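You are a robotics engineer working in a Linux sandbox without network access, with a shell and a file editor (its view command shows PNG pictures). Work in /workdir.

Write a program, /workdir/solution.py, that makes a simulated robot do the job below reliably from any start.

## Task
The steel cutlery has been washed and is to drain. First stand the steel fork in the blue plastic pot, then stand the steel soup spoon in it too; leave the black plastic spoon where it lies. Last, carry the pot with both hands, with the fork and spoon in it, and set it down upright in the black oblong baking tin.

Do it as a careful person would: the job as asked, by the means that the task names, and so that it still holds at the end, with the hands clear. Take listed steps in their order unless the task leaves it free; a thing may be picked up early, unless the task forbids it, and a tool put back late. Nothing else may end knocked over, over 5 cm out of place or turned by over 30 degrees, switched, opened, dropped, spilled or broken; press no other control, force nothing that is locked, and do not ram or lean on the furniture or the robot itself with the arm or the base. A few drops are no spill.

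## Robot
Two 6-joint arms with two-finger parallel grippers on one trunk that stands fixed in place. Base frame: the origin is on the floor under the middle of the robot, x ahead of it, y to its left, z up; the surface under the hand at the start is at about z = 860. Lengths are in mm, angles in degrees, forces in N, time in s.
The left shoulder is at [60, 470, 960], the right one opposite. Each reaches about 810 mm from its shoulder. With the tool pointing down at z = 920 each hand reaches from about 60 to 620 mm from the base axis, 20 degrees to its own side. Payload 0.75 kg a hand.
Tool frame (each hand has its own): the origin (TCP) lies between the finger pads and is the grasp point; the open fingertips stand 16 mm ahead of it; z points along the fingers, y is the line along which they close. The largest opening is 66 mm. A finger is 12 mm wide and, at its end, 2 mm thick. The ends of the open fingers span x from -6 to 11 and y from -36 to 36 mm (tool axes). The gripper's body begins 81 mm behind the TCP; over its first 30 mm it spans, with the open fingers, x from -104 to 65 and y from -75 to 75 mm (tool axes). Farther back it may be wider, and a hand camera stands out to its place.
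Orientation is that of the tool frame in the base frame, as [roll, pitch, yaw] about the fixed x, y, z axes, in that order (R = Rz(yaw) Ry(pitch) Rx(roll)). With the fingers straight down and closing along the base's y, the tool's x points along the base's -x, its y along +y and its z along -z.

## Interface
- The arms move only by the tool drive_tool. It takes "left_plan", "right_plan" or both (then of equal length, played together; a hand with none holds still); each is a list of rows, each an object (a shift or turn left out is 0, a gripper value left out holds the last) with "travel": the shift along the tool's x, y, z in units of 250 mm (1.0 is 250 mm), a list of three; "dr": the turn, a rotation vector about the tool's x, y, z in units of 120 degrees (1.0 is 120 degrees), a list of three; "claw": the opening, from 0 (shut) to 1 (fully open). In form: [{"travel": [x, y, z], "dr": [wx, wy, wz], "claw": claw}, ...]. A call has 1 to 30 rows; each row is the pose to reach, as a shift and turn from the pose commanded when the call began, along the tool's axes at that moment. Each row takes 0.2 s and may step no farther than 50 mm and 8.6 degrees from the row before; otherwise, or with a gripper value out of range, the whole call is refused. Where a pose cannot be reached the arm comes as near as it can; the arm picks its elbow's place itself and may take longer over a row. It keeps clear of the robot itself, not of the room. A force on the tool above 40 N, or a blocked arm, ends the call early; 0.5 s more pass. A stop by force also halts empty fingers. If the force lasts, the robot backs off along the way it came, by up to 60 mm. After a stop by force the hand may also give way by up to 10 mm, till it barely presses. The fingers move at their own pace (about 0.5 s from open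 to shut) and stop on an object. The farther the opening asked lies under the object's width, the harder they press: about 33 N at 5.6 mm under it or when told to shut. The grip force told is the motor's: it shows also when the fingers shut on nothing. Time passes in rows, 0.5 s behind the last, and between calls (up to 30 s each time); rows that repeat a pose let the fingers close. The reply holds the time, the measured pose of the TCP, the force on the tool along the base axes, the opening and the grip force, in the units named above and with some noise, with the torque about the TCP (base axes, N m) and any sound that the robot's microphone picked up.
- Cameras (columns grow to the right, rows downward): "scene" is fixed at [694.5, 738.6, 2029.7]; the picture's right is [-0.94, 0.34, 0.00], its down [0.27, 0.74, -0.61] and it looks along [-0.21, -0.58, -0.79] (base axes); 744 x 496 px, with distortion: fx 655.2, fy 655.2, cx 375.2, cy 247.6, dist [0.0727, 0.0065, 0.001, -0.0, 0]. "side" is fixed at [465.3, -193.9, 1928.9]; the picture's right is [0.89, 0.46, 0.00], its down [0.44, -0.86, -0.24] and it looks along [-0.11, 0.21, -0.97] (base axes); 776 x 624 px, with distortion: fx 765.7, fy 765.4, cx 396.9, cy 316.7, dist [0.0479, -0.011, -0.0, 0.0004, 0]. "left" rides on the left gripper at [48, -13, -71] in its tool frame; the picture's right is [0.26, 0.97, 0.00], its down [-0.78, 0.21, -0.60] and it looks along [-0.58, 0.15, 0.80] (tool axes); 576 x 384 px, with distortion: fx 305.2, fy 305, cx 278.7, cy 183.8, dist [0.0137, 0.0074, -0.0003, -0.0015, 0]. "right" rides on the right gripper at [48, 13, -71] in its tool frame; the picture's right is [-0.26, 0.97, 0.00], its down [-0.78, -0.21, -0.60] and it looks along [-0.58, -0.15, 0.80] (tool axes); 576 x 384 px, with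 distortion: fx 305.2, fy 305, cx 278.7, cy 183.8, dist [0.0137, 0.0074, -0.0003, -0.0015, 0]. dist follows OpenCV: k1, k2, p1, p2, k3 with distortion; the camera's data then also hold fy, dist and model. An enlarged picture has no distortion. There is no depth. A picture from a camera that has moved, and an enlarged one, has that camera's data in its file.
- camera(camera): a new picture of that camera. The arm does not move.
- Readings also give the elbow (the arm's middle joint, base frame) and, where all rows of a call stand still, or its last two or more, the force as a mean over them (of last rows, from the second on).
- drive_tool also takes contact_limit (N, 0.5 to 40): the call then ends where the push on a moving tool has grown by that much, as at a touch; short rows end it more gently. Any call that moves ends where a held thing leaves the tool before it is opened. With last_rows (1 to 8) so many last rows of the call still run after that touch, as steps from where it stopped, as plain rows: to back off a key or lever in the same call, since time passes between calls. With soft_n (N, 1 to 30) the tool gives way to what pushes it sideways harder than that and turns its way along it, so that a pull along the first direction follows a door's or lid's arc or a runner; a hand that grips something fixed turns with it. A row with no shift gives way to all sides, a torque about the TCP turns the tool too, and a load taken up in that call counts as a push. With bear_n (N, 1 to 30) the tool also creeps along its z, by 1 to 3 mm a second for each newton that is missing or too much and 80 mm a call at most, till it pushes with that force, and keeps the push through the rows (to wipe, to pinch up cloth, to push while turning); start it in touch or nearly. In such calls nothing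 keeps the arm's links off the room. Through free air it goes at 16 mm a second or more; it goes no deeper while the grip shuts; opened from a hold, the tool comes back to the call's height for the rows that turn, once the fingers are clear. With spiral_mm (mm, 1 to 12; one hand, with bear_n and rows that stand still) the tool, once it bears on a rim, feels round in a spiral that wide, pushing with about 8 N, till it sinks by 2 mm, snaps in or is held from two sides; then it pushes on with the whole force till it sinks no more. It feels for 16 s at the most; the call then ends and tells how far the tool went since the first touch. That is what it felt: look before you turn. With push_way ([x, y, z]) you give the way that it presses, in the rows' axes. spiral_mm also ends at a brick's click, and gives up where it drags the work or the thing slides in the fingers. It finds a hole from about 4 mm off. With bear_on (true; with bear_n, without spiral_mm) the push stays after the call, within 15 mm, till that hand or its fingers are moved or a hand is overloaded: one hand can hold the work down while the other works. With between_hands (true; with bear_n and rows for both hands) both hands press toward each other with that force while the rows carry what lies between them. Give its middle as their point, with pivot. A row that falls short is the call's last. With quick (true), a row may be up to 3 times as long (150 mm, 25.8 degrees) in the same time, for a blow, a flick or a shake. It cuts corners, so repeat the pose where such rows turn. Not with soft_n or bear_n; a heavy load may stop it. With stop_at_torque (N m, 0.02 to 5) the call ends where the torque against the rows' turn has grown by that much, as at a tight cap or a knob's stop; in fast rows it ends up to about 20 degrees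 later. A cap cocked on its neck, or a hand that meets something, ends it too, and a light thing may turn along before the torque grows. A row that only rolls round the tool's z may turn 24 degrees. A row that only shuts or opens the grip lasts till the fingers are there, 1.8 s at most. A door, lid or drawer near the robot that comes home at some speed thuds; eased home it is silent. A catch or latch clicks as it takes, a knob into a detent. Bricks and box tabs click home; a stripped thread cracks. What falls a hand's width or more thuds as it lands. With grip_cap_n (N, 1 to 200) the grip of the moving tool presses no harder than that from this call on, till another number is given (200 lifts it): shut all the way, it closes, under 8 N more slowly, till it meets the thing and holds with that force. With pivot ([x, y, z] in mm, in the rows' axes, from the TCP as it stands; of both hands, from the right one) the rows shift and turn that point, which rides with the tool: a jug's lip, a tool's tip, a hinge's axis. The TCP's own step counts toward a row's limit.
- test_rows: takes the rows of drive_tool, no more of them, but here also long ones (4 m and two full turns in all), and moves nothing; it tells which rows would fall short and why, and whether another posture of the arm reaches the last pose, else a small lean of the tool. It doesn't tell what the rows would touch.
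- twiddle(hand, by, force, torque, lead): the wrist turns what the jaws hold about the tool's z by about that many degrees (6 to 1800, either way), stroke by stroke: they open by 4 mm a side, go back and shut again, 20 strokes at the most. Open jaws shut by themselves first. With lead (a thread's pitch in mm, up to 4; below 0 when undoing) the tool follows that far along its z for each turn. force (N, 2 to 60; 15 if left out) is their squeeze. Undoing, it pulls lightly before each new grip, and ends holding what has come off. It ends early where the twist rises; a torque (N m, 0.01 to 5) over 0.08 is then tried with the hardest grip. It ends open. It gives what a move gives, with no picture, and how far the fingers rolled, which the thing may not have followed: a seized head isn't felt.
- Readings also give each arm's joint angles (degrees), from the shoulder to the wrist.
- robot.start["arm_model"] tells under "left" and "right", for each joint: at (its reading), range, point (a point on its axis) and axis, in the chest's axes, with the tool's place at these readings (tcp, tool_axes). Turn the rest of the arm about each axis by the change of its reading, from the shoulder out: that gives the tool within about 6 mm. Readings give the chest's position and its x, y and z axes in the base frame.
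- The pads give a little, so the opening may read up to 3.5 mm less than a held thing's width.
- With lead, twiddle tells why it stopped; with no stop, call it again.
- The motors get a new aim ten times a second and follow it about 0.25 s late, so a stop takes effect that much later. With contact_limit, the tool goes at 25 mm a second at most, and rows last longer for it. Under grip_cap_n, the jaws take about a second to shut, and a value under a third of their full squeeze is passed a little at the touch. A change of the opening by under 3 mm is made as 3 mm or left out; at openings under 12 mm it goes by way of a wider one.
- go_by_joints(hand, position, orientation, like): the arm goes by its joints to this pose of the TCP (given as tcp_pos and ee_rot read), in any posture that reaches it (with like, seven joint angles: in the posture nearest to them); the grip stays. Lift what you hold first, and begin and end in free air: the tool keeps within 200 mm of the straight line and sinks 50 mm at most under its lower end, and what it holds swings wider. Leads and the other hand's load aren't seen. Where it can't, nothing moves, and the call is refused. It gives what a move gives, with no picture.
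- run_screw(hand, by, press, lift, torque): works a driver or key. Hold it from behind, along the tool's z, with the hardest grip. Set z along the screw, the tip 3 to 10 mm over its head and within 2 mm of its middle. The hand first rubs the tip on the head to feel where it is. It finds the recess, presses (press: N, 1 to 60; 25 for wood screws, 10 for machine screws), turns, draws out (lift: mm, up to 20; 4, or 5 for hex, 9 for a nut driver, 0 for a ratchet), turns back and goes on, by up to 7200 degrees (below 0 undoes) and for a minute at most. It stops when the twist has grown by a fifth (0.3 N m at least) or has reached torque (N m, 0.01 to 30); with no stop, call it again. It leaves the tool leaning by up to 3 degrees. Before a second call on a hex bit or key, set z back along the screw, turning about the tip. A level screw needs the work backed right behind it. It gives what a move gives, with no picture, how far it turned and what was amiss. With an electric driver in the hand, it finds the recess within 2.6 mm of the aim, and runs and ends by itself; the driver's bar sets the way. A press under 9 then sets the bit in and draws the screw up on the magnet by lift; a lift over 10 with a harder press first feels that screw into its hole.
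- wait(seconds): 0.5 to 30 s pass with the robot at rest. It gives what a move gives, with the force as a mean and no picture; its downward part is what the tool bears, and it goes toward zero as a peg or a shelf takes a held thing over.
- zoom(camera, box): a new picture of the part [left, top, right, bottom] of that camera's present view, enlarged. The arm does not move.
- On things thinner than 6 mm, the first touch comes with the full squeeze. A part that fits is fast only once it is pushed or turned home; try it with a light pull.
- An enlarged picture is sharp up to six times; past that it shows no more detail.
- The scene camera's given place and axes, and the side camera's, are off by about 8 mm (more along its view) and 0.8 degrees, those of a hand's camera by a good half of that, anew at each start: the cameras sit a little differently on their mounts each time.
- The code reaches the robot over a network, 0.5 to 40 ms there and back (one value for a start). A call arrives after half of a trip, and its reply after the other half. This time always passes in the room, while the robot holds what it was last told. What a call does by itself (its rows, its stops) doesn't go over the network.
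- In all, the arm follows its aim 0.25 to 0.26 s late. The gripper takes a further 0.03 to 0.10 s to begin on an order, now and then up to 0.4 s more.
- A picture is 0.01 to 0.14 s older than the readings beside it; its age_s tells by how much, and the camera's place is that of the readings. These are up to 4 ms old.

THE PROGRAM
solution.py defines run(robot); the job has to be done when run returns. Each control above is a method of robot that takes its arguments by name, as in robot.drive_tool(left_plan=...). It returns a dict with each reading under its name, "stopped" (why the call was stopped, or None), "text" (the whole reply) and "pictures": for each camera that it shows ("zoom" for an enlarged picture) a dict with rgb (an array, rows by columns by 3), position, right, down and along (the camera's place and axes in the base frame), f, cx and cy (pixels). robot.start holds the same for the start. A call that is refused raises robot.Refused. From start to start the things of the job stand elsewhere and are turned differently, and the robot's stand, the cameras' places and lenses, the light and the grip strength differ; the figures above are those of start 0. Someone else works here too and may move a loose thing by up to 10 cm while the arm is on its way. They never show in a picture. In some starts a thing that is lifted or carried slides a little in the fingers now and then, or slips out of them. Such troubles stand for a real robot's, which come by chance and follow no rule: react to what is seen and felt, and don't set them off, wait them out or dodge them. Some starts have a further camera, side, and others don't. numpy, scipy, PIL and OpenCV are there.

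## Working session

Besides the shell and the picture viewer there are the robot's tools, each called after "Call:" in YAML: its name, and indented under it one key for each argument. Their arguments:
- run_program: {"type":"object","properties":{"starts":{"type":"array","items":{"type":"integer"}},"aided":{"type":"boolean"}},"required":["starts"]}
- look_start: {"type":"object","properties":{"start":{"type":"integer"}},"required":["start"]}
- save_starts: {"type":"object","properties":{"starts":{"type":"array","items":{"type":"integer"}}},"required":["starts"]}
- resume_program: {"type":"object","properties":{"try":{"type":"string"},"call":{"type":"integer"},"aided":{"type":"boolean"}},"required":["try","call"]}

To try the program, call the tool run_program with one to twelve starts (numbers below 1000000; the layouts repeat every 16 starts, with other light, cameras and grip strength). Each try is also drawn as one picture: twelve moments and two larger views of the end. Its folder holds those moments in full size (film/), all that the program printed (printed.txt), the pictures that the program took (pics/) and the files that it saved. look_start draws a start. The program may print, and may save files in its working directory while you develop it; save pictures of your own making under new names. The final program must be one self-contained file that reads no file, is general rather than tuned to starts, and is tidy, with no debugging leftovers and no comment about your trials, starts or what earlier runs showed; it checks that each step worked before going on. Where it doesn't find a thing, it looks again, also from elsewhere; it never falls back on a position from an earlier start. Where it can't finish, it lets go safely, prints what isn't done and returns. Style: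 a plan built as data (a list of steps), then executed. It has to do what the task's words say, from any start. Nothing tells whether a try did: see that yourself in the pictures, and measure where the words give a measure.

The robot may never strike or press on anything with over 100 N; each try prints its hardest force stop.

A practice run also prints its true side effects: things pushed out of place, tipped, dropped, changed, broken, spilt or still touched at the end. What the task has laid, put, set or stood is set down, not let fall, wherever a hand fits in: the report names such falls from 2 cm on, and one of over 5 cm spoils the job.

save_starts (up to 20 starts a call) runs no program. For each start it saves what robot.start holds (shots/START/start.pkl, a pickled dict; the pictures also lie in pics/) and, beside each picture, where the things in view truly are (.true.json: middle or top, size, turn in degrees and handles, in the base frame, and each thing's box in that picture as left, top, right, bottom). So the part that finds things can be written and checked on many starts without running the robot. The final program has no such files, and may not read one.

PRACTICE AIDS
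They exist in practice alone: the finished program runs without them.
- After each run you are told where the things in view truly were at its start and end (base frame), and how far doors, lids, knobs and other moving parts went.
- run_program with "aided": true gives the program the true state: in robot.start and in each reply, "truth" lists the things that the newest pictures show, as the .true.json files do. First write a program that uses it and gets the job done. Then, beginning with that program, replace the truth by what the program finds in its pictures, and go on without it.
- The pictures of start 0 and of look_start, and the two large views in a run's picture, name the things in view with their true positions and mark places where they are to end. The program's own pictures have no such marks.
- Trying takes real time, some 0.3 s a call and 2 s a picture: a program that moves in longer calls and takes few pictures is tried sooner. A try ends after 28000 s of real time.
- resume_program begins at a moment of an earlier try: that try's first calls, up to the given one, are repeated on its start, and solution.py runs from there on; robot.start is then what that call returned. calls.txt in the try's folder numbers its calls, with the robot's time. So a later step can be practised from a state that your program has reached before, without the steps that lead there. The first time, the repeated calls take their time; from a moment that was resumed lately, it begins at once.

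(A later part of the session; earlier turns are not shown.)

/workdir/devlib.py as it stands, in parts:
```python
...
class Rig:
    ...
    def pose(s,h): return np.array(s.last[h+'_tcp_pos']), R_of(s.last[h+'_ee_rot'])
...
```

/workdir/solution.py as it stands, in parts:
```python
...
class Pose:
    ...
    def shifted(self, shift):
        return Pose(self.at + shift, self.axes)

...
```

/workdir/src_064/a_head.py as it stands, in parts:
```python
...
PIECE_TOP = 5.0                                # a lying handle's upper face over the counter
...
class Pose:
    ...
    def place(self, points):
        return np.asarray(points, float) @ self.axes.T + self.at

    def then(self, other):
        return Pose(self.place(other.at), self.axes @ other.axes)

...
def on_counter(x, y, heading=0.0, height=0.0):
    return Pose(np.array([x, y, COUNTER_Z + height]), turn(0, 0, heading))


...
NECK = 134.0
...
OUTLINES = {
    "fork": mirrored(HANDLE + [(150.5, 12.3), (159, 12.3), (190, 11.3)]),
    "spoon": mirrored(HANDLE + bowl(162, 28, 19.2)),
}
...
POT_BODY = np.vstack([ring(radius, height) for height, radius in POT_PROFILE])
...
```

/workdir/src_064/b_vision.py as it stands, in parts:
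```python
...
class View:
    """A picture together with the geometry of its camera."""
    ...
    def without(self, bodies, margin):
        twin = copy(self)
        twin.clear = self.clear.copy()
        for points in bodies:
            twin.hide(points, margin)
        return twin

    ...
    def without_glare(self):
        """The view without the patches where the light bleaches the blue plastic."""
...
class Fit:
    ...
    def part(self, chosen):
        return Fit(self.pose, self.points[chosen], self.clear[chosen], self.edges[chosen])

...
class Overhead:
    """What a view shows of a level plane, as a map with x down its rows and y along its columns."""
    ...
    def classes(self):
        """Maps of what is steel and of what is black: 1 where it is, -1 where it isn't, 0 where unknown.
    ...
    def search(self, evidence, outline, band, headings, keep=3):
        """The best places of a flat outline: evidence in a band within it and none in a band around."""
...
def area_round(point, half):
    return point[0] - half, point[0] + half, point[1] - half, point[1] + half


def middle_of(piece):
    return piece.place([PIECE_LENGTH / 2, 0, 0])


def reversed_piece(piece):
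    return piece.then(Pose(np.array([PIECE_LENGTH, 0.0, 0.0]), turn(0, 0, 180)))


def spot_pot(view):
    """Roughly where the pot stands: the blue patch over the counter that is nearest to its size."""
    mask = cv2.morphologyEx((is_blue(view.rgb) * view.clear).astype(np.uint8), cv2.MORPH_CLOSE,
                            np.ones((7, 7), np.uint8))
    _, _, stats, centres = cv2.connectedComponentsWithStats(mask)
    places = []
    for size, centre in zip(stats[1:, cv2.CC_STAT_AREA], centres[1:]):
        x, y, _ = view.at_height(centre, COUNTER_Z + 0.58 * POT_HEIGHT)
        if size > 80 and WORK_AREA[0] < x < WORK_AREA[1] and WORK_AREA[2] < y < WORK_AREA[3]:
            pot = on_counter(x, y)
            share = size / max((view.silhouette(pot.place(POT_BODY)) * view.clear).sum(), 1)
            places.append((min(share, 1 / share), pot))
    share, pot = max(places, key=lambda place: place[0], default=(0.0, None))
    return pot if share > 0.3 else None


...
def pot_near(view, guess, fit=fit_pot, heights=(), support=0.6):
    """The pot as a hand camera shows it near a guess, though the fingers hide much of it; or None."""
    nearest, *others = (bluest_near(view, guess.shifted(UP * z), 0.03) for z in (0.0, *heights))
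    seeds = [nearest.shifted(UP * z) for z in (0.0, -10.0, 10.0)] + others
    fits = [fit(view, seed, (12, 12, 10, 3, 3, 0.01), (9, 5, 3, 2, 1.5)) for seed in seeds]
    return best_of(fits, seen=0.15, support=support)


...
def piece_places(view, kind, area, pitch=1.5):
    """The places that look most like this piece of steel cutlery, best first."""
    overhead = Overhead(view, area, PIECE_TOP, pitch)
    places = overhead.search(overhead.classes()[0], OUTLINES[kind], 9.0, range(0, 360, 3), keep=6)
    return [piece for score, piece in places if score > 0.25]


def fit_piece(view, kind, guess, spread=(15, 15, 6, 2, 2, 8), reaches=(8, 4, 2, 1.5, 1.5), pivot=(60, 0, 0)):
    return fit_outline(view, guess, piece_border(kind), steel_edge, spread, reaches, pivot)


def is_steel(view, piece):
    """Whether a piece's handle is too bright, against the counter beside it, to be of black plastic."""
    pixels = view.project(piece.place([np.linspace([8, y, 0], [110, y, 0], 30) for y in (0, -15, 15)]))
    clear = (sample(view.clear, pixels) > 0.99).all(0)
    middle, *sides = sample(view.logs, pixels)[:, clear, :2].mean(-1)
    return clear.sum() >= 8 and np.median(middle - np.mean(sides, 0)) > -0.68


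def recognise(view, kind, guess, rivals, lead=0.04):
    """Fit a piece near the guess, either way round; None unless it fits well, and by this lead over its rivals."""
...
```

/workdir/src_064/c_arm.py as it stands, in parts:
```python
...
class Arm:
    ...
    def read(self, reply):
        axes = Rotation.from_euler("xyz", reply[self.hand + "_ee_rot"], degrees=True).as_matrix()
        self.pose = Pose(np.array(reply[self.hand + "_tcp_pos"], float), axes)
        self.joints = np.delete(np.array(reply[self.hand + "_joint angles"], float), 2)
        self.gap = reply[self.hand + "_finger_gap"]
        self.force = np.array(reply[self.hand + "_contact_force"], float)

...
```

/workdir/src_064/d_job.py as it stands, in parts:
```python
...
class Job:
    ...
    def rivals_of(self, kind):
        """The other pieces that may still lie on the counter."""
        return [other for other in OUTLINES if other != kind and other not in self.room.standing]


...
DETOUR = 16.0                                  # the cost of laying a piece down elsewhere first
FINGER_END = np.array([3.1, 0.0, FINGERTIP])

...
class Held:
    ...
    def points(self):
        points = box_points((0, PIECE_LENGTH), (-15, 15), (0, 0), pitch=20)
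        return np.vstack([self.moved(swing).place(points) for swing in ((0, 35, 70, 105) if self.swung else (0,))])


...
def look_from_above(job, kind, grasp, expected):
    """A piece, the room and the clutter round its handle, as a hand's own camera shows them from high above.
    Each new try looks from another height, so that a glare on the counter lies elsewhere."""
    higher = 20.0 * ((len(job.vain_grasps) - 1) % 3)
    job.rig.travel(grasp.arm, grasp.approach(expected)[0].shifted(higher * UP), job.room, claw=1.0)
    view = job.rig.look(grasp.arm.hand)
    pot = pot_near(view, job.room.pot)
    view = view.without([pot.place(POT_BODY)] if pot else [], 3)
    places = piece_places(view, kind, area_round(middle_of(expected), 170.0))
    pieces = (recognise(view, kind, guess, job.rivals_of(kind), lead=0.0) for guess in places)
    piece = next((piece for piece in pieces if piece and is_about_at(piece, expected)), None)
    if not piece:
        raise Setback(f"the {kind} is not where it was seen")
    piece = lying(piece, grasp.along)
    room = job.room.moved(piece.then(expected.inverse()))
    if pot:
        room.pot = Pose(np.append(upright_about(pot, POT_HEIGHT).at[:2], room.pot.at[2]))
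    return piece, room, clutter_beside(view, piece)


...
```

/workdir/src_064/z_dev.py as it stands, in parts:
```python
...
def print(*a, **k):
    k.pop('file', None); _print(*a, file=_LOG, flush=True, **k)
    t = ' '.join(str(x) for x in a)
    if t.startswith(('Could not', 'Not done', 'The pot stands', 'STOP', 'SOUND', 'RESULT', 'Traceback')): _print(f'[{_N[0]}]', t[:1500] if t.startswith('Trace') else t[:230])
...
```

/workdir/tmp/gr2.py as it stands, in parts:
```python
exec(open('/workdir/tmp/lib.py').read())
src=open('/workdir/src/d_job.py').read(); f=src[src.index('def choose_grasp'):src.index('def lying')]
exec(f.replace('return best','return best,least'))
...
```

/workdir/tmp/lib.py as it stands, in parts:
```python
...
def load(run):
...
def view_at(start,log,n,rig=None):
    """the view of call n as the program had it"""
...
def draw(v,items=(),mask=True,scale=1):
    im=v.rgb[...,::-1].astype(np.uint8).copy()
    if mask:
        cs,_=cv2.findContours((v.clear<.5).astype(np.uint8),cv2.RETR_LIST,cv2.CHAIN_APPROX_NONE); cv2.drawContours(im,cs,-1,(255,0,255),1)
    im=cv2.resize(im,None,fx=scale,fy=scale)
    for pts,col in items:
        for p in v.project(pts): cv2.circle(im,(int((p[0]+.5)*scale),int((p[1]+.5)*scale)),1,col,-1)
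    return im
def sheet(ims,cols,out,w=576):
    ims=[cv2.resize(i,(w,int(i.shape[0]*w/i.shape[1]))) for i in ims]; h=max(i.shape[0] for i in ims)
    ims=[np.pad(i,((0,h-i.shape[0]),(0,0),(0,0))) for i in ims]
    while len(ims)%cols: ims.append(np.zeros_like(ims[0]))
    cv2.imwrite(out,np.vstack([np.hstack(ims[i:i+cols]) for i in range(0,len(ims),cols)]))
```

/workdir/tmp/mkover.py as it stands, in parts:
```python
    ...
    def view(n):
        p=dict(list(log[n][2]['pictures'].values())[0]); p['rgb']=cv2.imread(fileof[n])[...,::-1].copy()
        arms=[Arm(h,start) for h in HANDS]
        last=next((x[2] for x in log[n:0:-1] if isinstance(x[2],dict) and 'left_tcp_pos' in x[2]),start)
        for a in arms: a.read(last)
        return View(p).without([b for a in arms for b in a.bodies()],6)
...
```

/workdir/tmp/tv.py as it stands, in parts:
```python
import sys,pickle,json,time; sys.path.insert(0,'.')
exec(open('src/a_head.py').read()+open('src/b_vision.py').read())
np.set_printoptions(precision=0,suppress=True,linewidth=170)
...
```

View /workdir/runs/067_start777006/film.png

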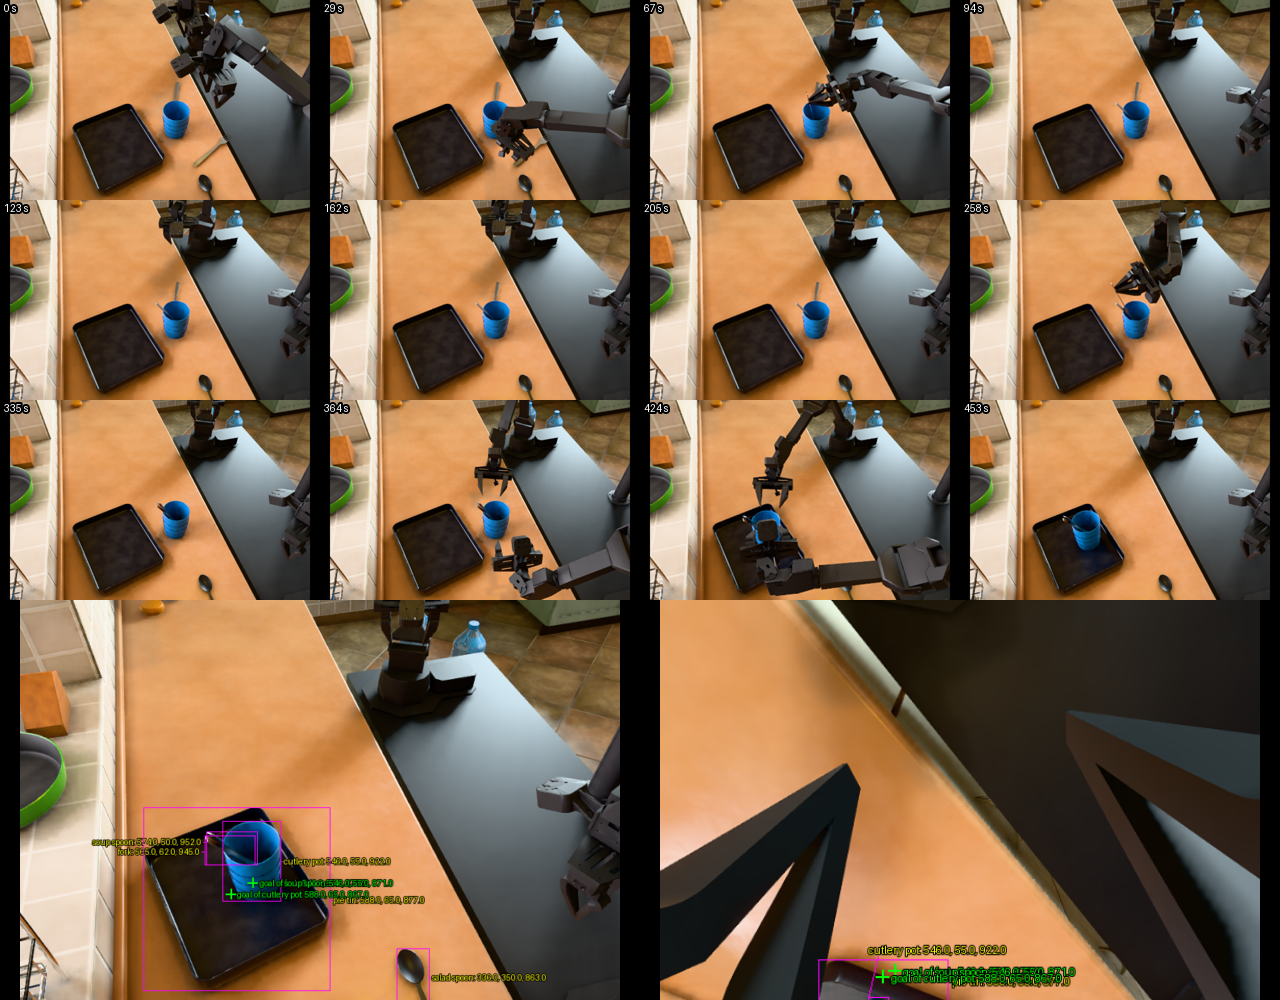

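```bash
cd /workdir && python3 - <<'E'
import cv2,numpy as np
d='runs/067_start777006/pics/'
ims=[cv2.imread(d+f'{n:03d}_right.png') for n in (93,102,111,119,128,137,145,154,163)]
cv2.imwrite('tmp/chk.png',np.vstack([np.hstack(ims[i:i+3]) for i in range(0,9,3)]))
E
cat runs/067_start777006/pics/093_right.json
```

```text
{"position": [223.7, -272.5, 1096.9], "right": [-0.7844, 0.6203, -0.0053], "down": [0.4935, 0.6293, 0.6003], "along": [0.3757, 0.4682, -0.7997], "f": 305.2, "cx": 278.7, "cy": 183.8, "fy": 305.0, "dist": [0.0137, 0.0074, -0.0003, -0.0015, 0], "model": "radial", "age_s": 0.094}
```

View /workdir/tmp/chk.png

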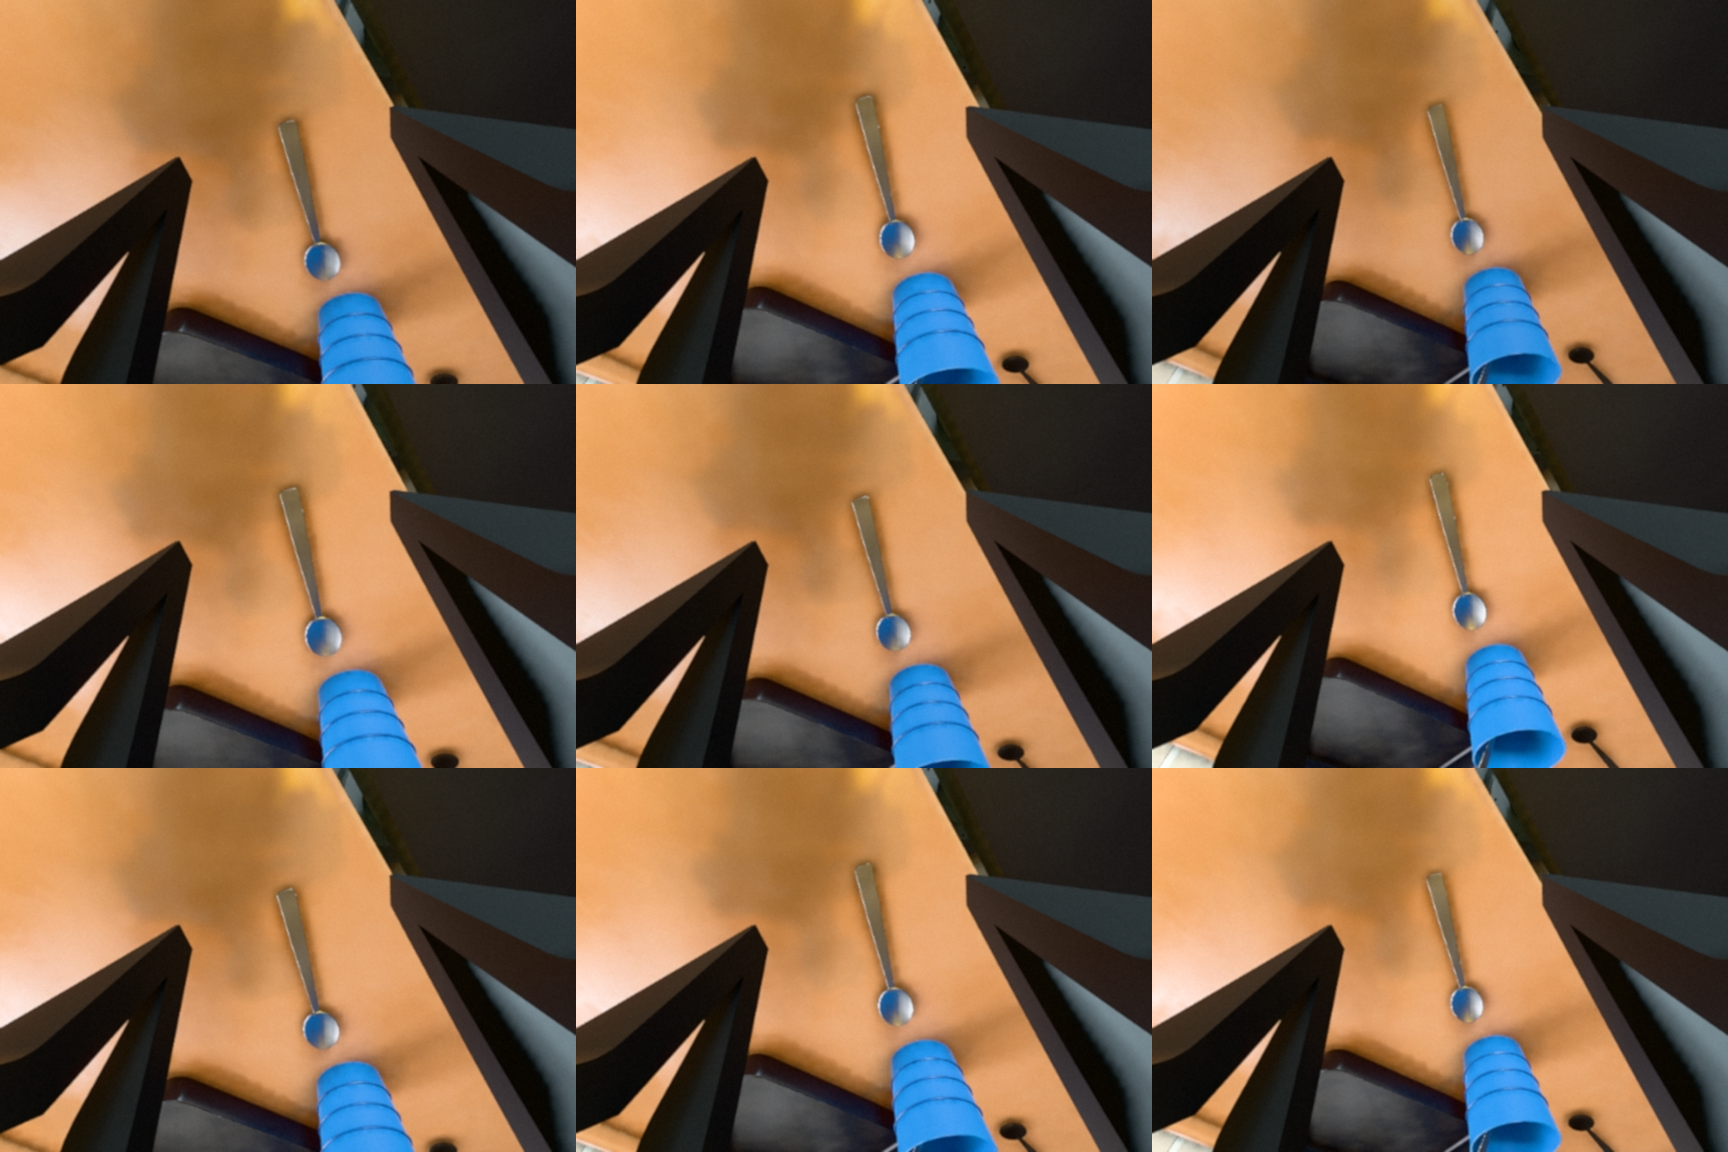

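```bash
cd /workdir && cat > tmp/chk6.py <<'E'
exec(open('/workdir/tmp/lib.py').read())
d='runs/067_start777006/pics/'
def pic(n,c):
    p=json.load(open(d+f'{n:03d}_{c}.json')); p['rgb']=cv2.imread(d+f'{n:03d}_{c}.png')[...,::-1].copy(); return View(p)
exp=on_counter(313,-117,67,5).then(Pose(np.array([-100.,0,0])))
ims=[]
for n in (93,102,111,119,128,137,145,154,163):
    v=pic(n,'right')
    pot=pot_near(v,on_counter(366,50))
    v=v.without([pot.place(POT_BODY)] if pot else [],3)
    oh=Overhead(v,area_round(middle_of(exp),170.),PIECE_TOP,1.5)
    pl=oh.search(oh.classes()[0],OUTLINES['spoon'],9.0,range(0,360,3),keep=6)
    print(n,pot and pot.at,[(round(s,2),p.at[:2].round(),round(p.heading)) for s,p in pl[:3]])
    g=pl[0][1]
    fits=[fit_piece(v,'spoon',pose.then(Pose(np.array([x,0.,0.])))) for pose,x in product((g,reversed_piece(g)),(0.,-10.,10.))]
    f=max(fits,key=lambda f:f.support); h,e=(f.part(f.points[:,0]<l) for l in (NECK,3.))
    print('   ',f.pose.at,round(f.pose.heading),'seen %.2f sup %.2f handle %.2f/%.2f end %.2f/%.2f'%(f.seen,f.support,h.seen,h.support,e.seen,e.support),is_steel(v,f.pose))
    im=draw(v,[(f.pose.place(f.points[f.edges>0]),(0,255,0)),(f.pose.place(f.points[f.edges==0]),(0,0,255))],scale=3)[200:900,700:1200]
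    ims.append(im)
sheet(ims[:8],4,'tmp/chk.png',w=450)
E
python3 tmp/chk6.py
```

```text
93 [384.1  76.1 877.7] [(0.72, array([ 294., -171.]), 66), (0.45, array([348., -52.]), -114), (0.36, array([ 316., -131.]), 69)]
    [ 291.8 -176.6  868.1] 67 seen 1.00 sup 0.96 handle 1.00/0.94 end 1.00/0.27 True
102 [384.7  71.7 880.2] [(0.73, array([ 294., -173.]), 66), (0.45, array([352., -46.]), -114), (0.39, array([334., -89.]), -117)]
    [ 292.1 -178.   869.5] 67 seen 1.00 sup 0.96 handle 1.00/0.95 end 1.00/0.36 True
111 [386.   69.2 883.8] [(0.72, array([ 297., -173.]), 66), (0.45, array([358., -45.]), -117), (0.39, array([337., -85.]), -114)]
    [ 295.5 -175.9  867.9] 66 seen 1.00 sup 0.96 handle 1.00/0.95 end 1.00/0.30 True
119 [383.3  75.  877. ] [(0.72, array([ 293., -173.]), 66), (0.45, array([346., -53.]), -114), (0.38, array([328., -98.]), -117)]
    [ 290.8 -177.6  868.1] 67 seen 1.00 sup 0.96 handle 1.00/0.95 end 1.00/0.45 True
128 [385.7  73.9 879.7] [(0.72, array([ 296., -171.]), 66), (0.46, array([349., -53.]), -114), (0.36, array([331., -96.]), -117)]
    [ 293.4 -176.2  868.1] 67 seen 1.00 sup 0.96 handle 1.00/0.95 end 1.00/0.36 True
137 [385.1  68.8 883. ] [(0.73, array([ 296., -174.]), 66), (0.45, array([354., -46.]), -114), (0.39, array([336., -90.]), -117)]
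    [ 294.1 -176.9  869.3] 66 seen 1.00 sup 0.95 handle 1.00/0.93 end 1.00/0.10 True
145 [384.2  75.1 877.9] [(0.72, array([ 294., -171.]), 66), (0.46, array([348., -53.]), -114), (0.36, array([ 327., -100.]), -114)]
    [ 292.6 -175.9  866.9] 67 seen 1.00 sup 0.96 handle 1.00/0.95 end 1.00/0.36 True
154 [384.4  71.4 880.4] [(0.72, array([ 294., -173.]), 66), (0.45, array([354., -48.]), -117), (0.39, array([334., -90.]), -117)]
    [ 291.4 -179.3  870.4] 66 seen 1.00 sup 0.96 handle 1.00/0.95 end 1.00/0.36 True
163 [385.7  69.  884.1] [(0.71, array([ 297., -173.]), 66), (0.46, array([358., -44.]), -117), (0.41, array([337., -83.]), -114)]
    [ 295.1 -176.4  868.6] 66 seen 1.00 sup 0.96 handle 1.00/0.95 end 1.00/0.30 True
```

View /workdir/tmp/chk.png

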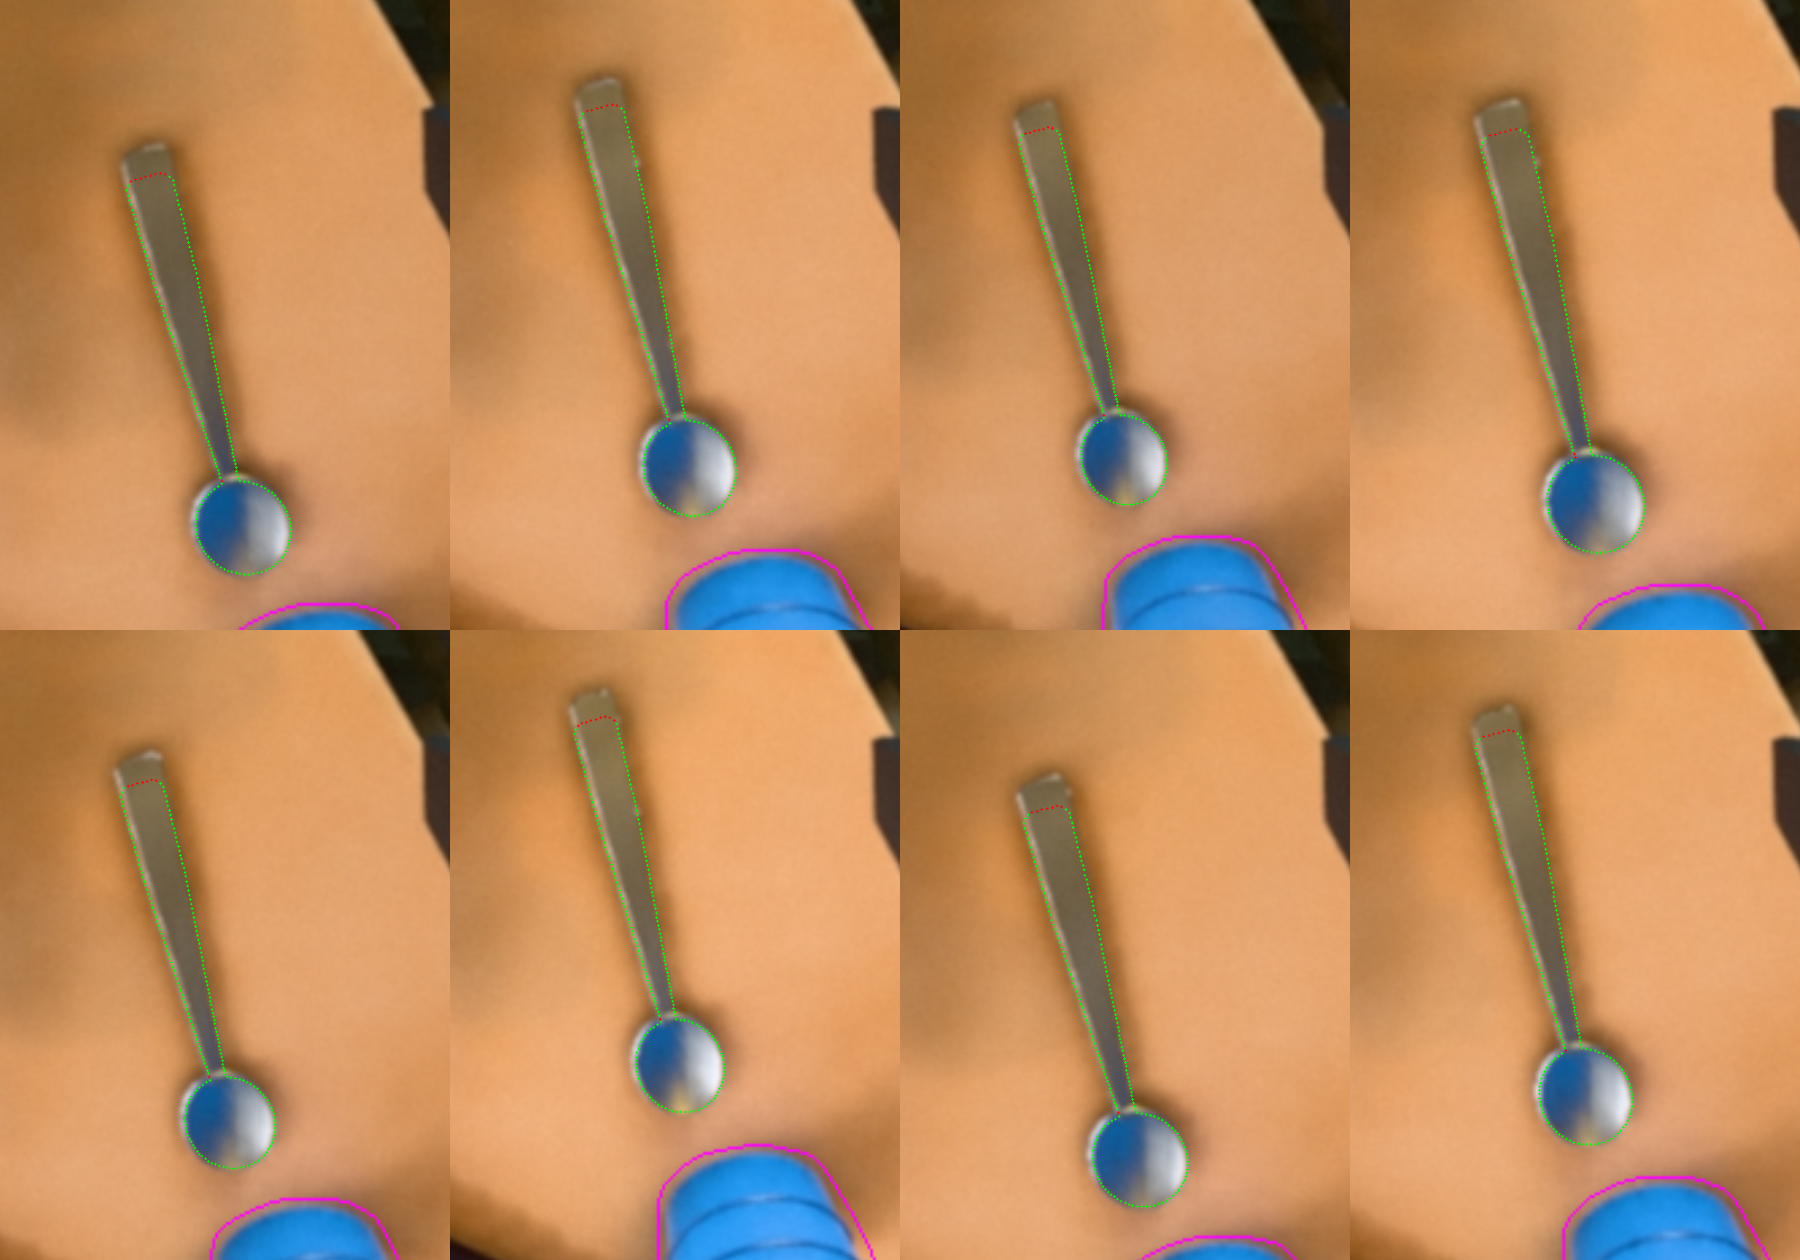

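```bash
cd /workdir && diff -r src src_064 && cmp solution.py tmp/final_065.py && python3 - <<'E'
p='src/b_vision.py'; s=open(p).read()
old='''def spot_pot(view):'''
new='''def nearer(view, piece, rise):
    """A piece moved along its line of sight till it lies so much higher."""
    way = view.eye - middle_of(piece)
    return piece.shifted(way * rise / way[2])


def spot_pot(view):'''
assert s.count(old)==1; open(p,'w').write(s.replace(old,new))
p='src/d_job.py'; s=open(p).read()
old='''    pieces = (recognise(view, kind, guess, job.rivals_of(kind), lead=0.0) for guess in places)
'''
new='''    guesses = [nearer(view, place, error) for error in HEIGHT_ERRORS for place in places]
    pieces = (recognise(view, kind, guess, job.rivals_of(kind), lead=0.0) for guess in guesses)
'''
assert s.count(old)==1; s=s.replace(old,new)
old='''FINGER_END = np.array'''
new='''HEIGHT_ERRORS = (0.0, 14.0, -14.0, 26.0)       # by which the counter may lie nearer to a hand than its readings tell
FINGER_END = np.array'''
assert s.count(old)==1; s=s.replace(old,new)
open(p,'w').write(s)
E
awk 'length>120' src/[a-d]_*.py
cat > tmp/chk7.py <<'E'
exec(open('/workdir/tmp/lib.py').read())
d='runs/067_start777006/pics/'
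def pic(n,c):
    p=json.load(open(d+f'{n:03d}_{c}.json')); p['rgb']=cv2.imread(d+f'{n:03d}_{c}.png')[...,::-1].copy(); return View(p)
exp=on_counter(313,-117,67,5).then(Pose(np.array([-100.,0,0])))
for n in (93,102,111,119,128,137,145,154,163):
    v=pic(n,'right'); pot=pot_near(v,on_counter(366,50))
    v=v.without([pot.place(POT_BODY)] if pot else [],3)
    pl=piece_places(v,'spoon',area_round(middle_of(exp),170.))
    out=[]
    for e in HEIGHT_ERRORS:
        t=time.time(); r=[recognise(v,'spoon',nearer(v,p,e),[],lead=0.) for p in pl]
        out.append(f'{e}: '+','.join(f'#{i} {q.at} h{q.heading:.0f}' for i,q in enumerate(r) if q)+f' ({time.time()-t:.1f}s)')
    print(n,len(pl),' | '.join(out))
E
python3 tmp/chk7.py
```

```text
93 4 0.0:  (1.3s) | 14.0:  (1.3s) | -14.0:  (1.3s) | 26.0: #0 [ 286.4 -185.8  879.6] h66 (1.2s)
102 5 0.0: #1 [ 286.5 -187.9  876.1] h65 (1.6s) | 14.0:  (1.6s) | -14.0:  (1.7s) | 26.0: #0 [ 286.9 -187.1  882.5] h66 (1.6s)
111 5 0.0:  (1.6s) | 14.0:  (1.5s) | -14.0: #1 [ 290.5 -184.8  869.6] h64 (1.5s) | 26.0: #0 [ 287.5 -189.2  885. ] h66 (1.5s)
119 4 0.0:  (1.2s) | 14.0:  (1.1s) | -14.0:  (1.1s) | 26.0: #0 [ 285.5 -186.9  880.5] h66 (1.1s)
128 5 0.0:  (1.4s) | 14.0:  (1.3s) | -14.0:  (1.4s) | 26.0: #0 [ 287.9 -185.4  880.9] h66 (1.3s)
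137 5 0.0:  (1.4s) | 14.0:  (1.4s) | -14.0:  (1.4s) | 26.0: #0 [ 287.2 -189.   885.2] h66 (1.3s)
145 4 0.0:  (1.2s) | 14.0:  (1.1s) | -14.0:  (1.2s) | 26.0:  (1.1s)
154 5 0.0:  (1.4s) | 14.0:  (1.3s) | -14.0:  (1.4s) | 26.0: #0 [ 287.5 -185.9  881.3] h66 (1.3s)
163 5 0.0: #1 [ 289.3 -186.4  874.5] h65 (1.4s) | 14.0: #0 [ 288.3 -188.1  880.4] h66 (1.4s) | -14.0:  (1.5s) | 26.0: #0 [ 288.7 -186.7  883.6] h66 (1.6s)
```

```bash
cd /workdir && sed -i 's/for e in HEIGHT_ERRORS:/for e in (16,20,24,28,32,36,42):/; s/for p in pl\]/for p in pl[:1]]/' tmp/chk7.py && python3 tmp/chk7.py | sed 's/ ([0-9.]*s)//g'
# how the piece's height from the first look compared with later ones, over the dev runs
python3 - <<'E'
import re,glob,numpy as np
rows=[]
for f in glob.glob('/workdir/runs/06[234]_*/trace.txt')+glob.glob('/workdir/runs/05[5-9]_*/trace.txt'):
    t=open(f).read()
    for m in re.finditer(r'best_of pot_near .* -> <\[\s*\S+\s+\S+\s+(\S+?)\s*\].*\n\s+\[\d+\] recognise  \[.(\w+).\] -> <\[\s*\S+\s+\S+\s+(\S+?)\s*\]',t):
        rows.append((float(m.group(1))-860,float(m.group(3))-865))
r=np.array(rows); print(len(r),'pot z err pct',np.percentile(r[:,0],[0,2,10,50,90,98,100]).round(1),'piece',np.percentile(r[:,1],[0,2,10,50,90,98,100]).round(1),np.corrcoef(r.T)[0,1])
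E
```

```text
93 4 16:  | 20:  | 24:  | 28: #0 [ 285.6 -187.2  880.8] h66 | 32: #0 [ 283.3 -191.   884.6] h66 | 36: #0 [ 282.7 -191.8  885.9] h66 | 42: #0 [ 282.3 -192.3  887.4] h66
102 5 16:  | 20:  | 24: #0 [ 287.4 -186.1  881.2] h66 | 28: #0 [ 284.9 -190.5  885.5] h66 | 32: #0 [ 284.6 -190.9  886.9] h66 | 36: #0 [ 284.4 -191.3  888.1] h66 | 42: #0 [ 283.9 -191.9  890.2] h66
111 5 16:  | 20: #0 [ 290.6 -184.   879.4] h66 | 24: #0 [ 287.7 -189.   884.1] h66 | 28: #0 [ 287.8 -188.7  884.9] h66 | 32: #0 [ 286.7 -190.1  887.7] h66 | 36: #0 [ 286.3 -190.7  889.4] h66 | 42: #0 [ 285.7 -191.4  891.5] h66
119 4 16:  | 20:  | 24:  | 28: #0 [ 283.4 -190.7  883.4] h66 | 32: #0 [ 283.1 -191.2  884.6] h66 | 36: #0 [ 282.9 -191.6  885.8] h66 | 42: #0 [ 282.5 -192.   887.3] h66
128 5 16:  | 20:  | 24: #0 [ 288.2 -184.9  880.1] h66 | 28: #0 [ 285.1 -190.2  884.9] h66 | 32: #0 [ 284.6 -190.9  886.7] h66 | 36: #0 [ 284.3 -191.3  887.6] h66 | 42: #0 [ 283.7 -192.1  889.9] h66
137 5 16:  | 20: #0 [ 287.3 -188.7  883.5] h66 | 24: #0 [ 287.5 -188.5  884.1] h66 | 28: #0 [ 286.9 -189.4  886.2] h66 | 32: #0 [ 286.3 -190.2  888.3] h66 | 36: #0 [ 285.9 -190.7  889.9] h66 | 42: #0 [ 285.4 -191.5  892.4] h66
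145 4 16:  | 20:  | 24:  | 28: #0 [ 283.6 -191.   883.6] h66 | 32: #0 [ 283.3 -191.5  884.8] h66 | 36: #0 [ 282.9 -192.   886.2] h66 | 42: #0 [ 282.3 -192.7  888.2] h66
154 5 16:  | 20:  | 24:  | 28: #0 [ 285.4 -189.8  884.8] h66 | 32: #0 [ 284.9 -190.6  886.2] h66 | 36: #0 [ 284.6 -190.9  887.3] h66 | 42: #0 [ 284.2 -191.5  889.3] h66
163 5 16: #0 [ 288.1 -188.4  881.3] h66 | 20: #0 [ 287.5 -189.1  883.2] h66 | 24: #0 [ 289.4 -185.5  882.3] h66 | 28: #0 [ 286.6 -190.2  886.7] h66 | 32: #0 [ 286.2 -190.8  888.4] h66 | 36: #0 [ 285.6 -191.5  890.4] h66 | 42: #0 [ 285.1 -192.2  892.4] h66
121 pot z err pct [-23.1 -13.  -10.9  -1.    7.5  16.3  20.5] piece [-6.6 -3.  -0.1  5.3 10.7 13.2 14.3] -0.07414834844827704
```

```bash
cd /workdir && sed -i 's/^HEIGHT_ERRORS = (0.0, 14.0, -14.0, 26.0)  /HEIGHT_ERRORS = (0.0, 16.0, 32.0, -16.0)  /' src/d_job.py && grep -n HEIGHT_ERRORS src/d_job.py && ./build.sh
```

```text
150:HEIGHT_ERRORS = (0.0, 16.0, 32.0, -16.0)       # by which the counter may lie nearer to a hand than its readings tell
271:    guesses = [nearer(view, place, error) for error in HEIGHT_ERRORS for place in places]
2018 solution.py
```

Call:
run_program:
  starts: [777006,4014,4004]
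  aided: true

```text
start 777006: the program ran to its end; ended at 319 s after 274 calls; force stops 0; side effects: none; picture: runs/068_start777006/film.png
truly, at the start (base frame, mm): fork middle [263.0, 169.0, 863.0], turned -154.0 degrees; cutlery pot middle [366.0, 50.0, 918.0], turned -90.0 degrees; soup spoon middle [313.0, -117.0, 863.0], turned 67.0 degrees; pie tin middle [588.0, 65.0, 877.0], turned 104.0 degrees; salad spoon middle [336.0, 350.0, 863.0], turned -90.0 degrees; drinking bottle cap middle [600.0, 510.0, 1077.0], turned -90.0 degrees
truly, at the end (base frame, mm): fork middle [577.0, 80.0, 945.0], turned 176.0 degrees; cutlery pot middle [557.0, 77.0, 922.0], turned -79.0 degrees; soup spoon middle [572.0, 80.0, 950.0], turned -141.0 degrees; pie tin middle [588.0, 65.0, 877.0], turned 104.0 degrees; salad spoon middle [336.0, 350.0, 863.0], turned -90.0 degrees
[274] The pot stands in the tin with the fork and the spoon in it.

start 4014: the program ran to its end; ended at 555 s after 372 calls; force stops 0; side effects: none; picture: runs/068_start4014/film.png
truly, at the start (base frame, mm): fork middle [263.0, 169.0, 863.0], turned -154.0 degrees; cutlery pot middle [366.0, 50.0, 918.0], turned -90.0 degrees; soup spoon middle [313.0, -117.0, 863.0], turned 67.0 degrees; pie tin middle [588.0, 65.0, 877.0], turned 104.0 degrees; salad spoon middle [336.0, 350.0, 863.0], turned -90.0 degrees; drinking bottle cap middle [600.0, 510.0, 1077.0], turned -90.0 degrees
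truly, at the end (base frame, mm): fork middle [573.0, 44.0, 945.0], turned -178.0 degrees; cutlery pot middle [553.0, 35.0, 922.0], turned -90.0 degrees; soup spoon middle [571.0, 36.0, 949.0], turned -146.0 degrees; pie tin middle [588.0, 65.0, 877.0], turned 104.0 degrees; salad spoon middle [336.0, 350.0, 863.0], turned -90.0 degrees; mug middle [377.0, 657.0, 905.0], turned -100.0 degrees
truly, parts that move: cutlery drawer slides from 0 (shut) to 351 (open) mm: 0 at the start, 0 to 0 on the way, 0 at the end; utensil drawer slides from 0 (shut) to 351 (open) mm: 0 at the start, 0 to 0 on the way, 0 at the end; towel drawer slides from 0 (shut) to 351 (open) mm: 0 at the start, 0 to 0 on the way, 0 at the end
[19] Could not pick up the fork: the fork is no longer under the hand.
[185] Could not take the pot in both hands: the pot is not before the right hand.
[207] Could not take the pot in both hands: the pot is not before the right hand.
[226] Could not take the pot in both hands: the pot is not before the right hand.
[246] Could not take the pot in both hands: the pot is not before the right hand.
[372] The pot stands in the tin with the fork and the spoon in it.

start 4004: the program ran to its end; ended at 330 s after 282 calls; force stops 0; side effects: none; picture: runs/068_start4004/film.png
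truly, at the start (base frame, mm): fork middle [304.0, 112.0, 863.0], turned -4.0 degrees; cutlery pot middle [356.0, 0.0, 918.0], turned -90.0 degrees; soup spoon middle [311.0, -199.0, 863.0], turned -2.0 degrees; pie tin middle [554.0, -65.0, 877.0], turned -95.0 degrees; drinking bottle cap middle [600.0, 460.0, 1077.0], turned -90.0 degrees; mug middle [377.0, 607.0, 905.0], turned -100.0 degrees; salad spoon middle [326.0, 300.0, 863.0], turned -90.0 degrees; drinking bottle middle [600.0, 460.0, 977.0], turned -90.0 degrees; glass middle [500.0, 675.0, 918.0], turned -90.0 degrees; sponge middle [345.0, 795.0, 878.0]
truly, at the end (base frame, mm): fork middle [556.0, -57.0, 947.0], turned -173.0 degrees; cutlery pot middle [535.0, -65.0, 922.0], turned -89.0 degrees; soup spoon middle [554.0, -70.0, 946.0], turned -176.0 degrees; pie tin middle [554.0, -65.0, 877.0], turned -95.0 degrees; salad spoon middle [326.0, 300.0, 863.0], turned -90.0 degrees; mug middle [377.0, 607.0, 905.0], turned -100.0 degrees
truly, parts that move: utensil drawer slides from 0 (shut) to 351 (open) mm: 0 at the start, 0 to 0 on the way, 0 at the end; cutlery drawer slides from 0 (shut) to 351 (open) mm: 0 at the start, 0 to 0 on the way, 0 at the end
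[45] Could not stand the fork in the pot: the pot is not under the hand.
[282] The pot stands in the tin with the fork and the spoon in it.
```

```bash
cd /workdir && grep -n -E "take the pot|pot_near|pot_from_side|choose_headings|survey  " runs/068_start4014/trace.txt | sed -n 8,60p | cut -c1-230; cat > tmp/chk8.py <<'E'
exec(open('/workdir/tmp/lib.py').read())
start,log=load('068_start4014'); ims=[]
for n in (185,207,226,246):
    v,rig=view_at(start,log,n); ims.append(draw(v)); ims.append(draw(v.without_glare()))
sheet(ims,2,'tmp/chk.png',w=700)
E
python3 tmp/chk8.py
```

```text
122:   [100] best_of pot_near 0.59/0.98 0.59/0.98 0.58/0.99 [] -> <[381.6  73.3 876.7] h-0 t3.1>
151:   [128] best_of pot_near 1.00/0.97 1.00/0.97 1.00/0.97 [] -> <[379.7  80.7 881.4] h-0 t4.9>
206:   [173] survey  [] -> {pot: <[358.7  58.1 860. ] h0 t0.0>, tin: <[579.4  68.1 860. ] h105 t0.0>}
208:== take the pot in both hands
211:   [175] survey  [] -> {pot: <[358.7  58.1 860. ] h0 t0.0>, tin: <[579.4  68.2 860. ] h105 t0.0>}
212:   [175] choose_headings  [] -> {left: -90, right: 70}
220:   [184] best_of pot_near 0.55/0.73 0.46/0.59 0.55/0.73 0.45/0.62 0.55/0.74 [] -> <[389.2  63.1 865.7] h-0 t1.3>
221:   [185] best_of pot_near 0.30/0.35 0.16/0.32 0.35/0.15 0.12/1.00 0.39/0.00 [] -> None
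222:Could not take the pot in both hands: the pot is not before the right hand.
223:== take the pot in both hands
233:   [196] survey  [] -> {pot: <[377.4  60.9 859.8] h-0 t0.0>, tin: <[596.4  70.1 860. ] h105 t0.0>}
234:   [196] choose_headings  [] -> {left: -70, right: 90}
245:   [206] best_of pot_near 0.39/0.82 0.48/0.50 0.44/0.80 0.37/0.54 0.35/0.99 [] -> <[387.8  66.7 862.2] h-0 t1.1>
246:   [207] best_of pot_near 0.23/0.38 0.11/0.92 0.37/0.22 0.11/1.00 0.36/0.21 [] -> None
247:Could not take the pot in both hands: the pot is not before the right hand.
248:== take the pot in both hands
257:   [217] survey  [] -> {pot: <[358.7  58.1 860. ] h0 t0.0>, tin: <[579.4  68.2 860. ] h105 t0.0>}
258:   [217] choose_headings  [] -> {left: -80, right: 80}
265:   [225] best_of pot_near 0.51/0.75 0.51/0.69 0.51/0.76 0.43/0.63 0.43/0.92 [] -> <[388.9  65.  864. ] h-0 t0.4>
266:   [226] best_of pot_near 0.20/0.41 0.18/0.43 0.33/0.21 0.14/0.91 0.33/0.21 [] -> None
267:Could not take the pot in both hands: the pot is not before the right hand.
268:== take the pot in both hands
277:   [236] survey  [] -> {pot: <[377.4  60.9 859.8] h-0 t0.0>, tin: <[596.4  70.1 860. ] h105 t0.0>}
278:   [236] choose_headings  [] -> {left: -90, right: 70}
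286:   [245] best_of pot_near 0.50/0.82 0.44/0.56 0.50/0.83 0.44/0.56 0.49/0.83 [] -> <[389.8  57.6 868.2] h-0 t1.4>
287:   [246] best_of pot_near 0.22/0.30 0.14/0.41 0.34/0.32 0.11/1.00 0.36/0.17 [] -> None
288:Could not take the pot in both hands: the pot is not before the right hand.
289:== take the pot in both hands
299:   [257] survey  [] -> {pot: <[358.7  58.1 860. ] h0 t0.0>, tin: <[579.5  68.2 860. ] h105 t0.0>}
300:   [257] choose_headings  [] -> {left: -80, right: 80}
309:   [266] best_of pot_near 0.44/0.88 0.45/0.27 0.44/0.87 0.42/0.59 0.44/0.89 [] -> <[389.4  64.7 864.3] h-0 t0.5>
310:   [267] best_of pot_near 0.22/0.43 0.19/0.47 0.35/0.22 0.15/0.94 0.35/0.22 [] -> <[344.2  56.1 839. ] h-0 t2.8>
313:   [271] best_of pot_near 0.33/0.93 0.34/0.90 0.34/0.91 0.34/0.41 0.32/0.95 [] -> <[384.9  62.6 865.5] h-0 t1.1>
314:   [272] best_of pot_near 0.19/0.95 0.25/0.00 0.19/0.98 0.15/0.71 0.19/0.96 [] -> <[344.2  56.7 842.1] h-0 t3.6>
541:   [372] survey  [] -> {pot: <[547.4  38.  860.1] h-0 t0.1>, tin: <[579.3  68.  860. ] h105 t0.0>}
```

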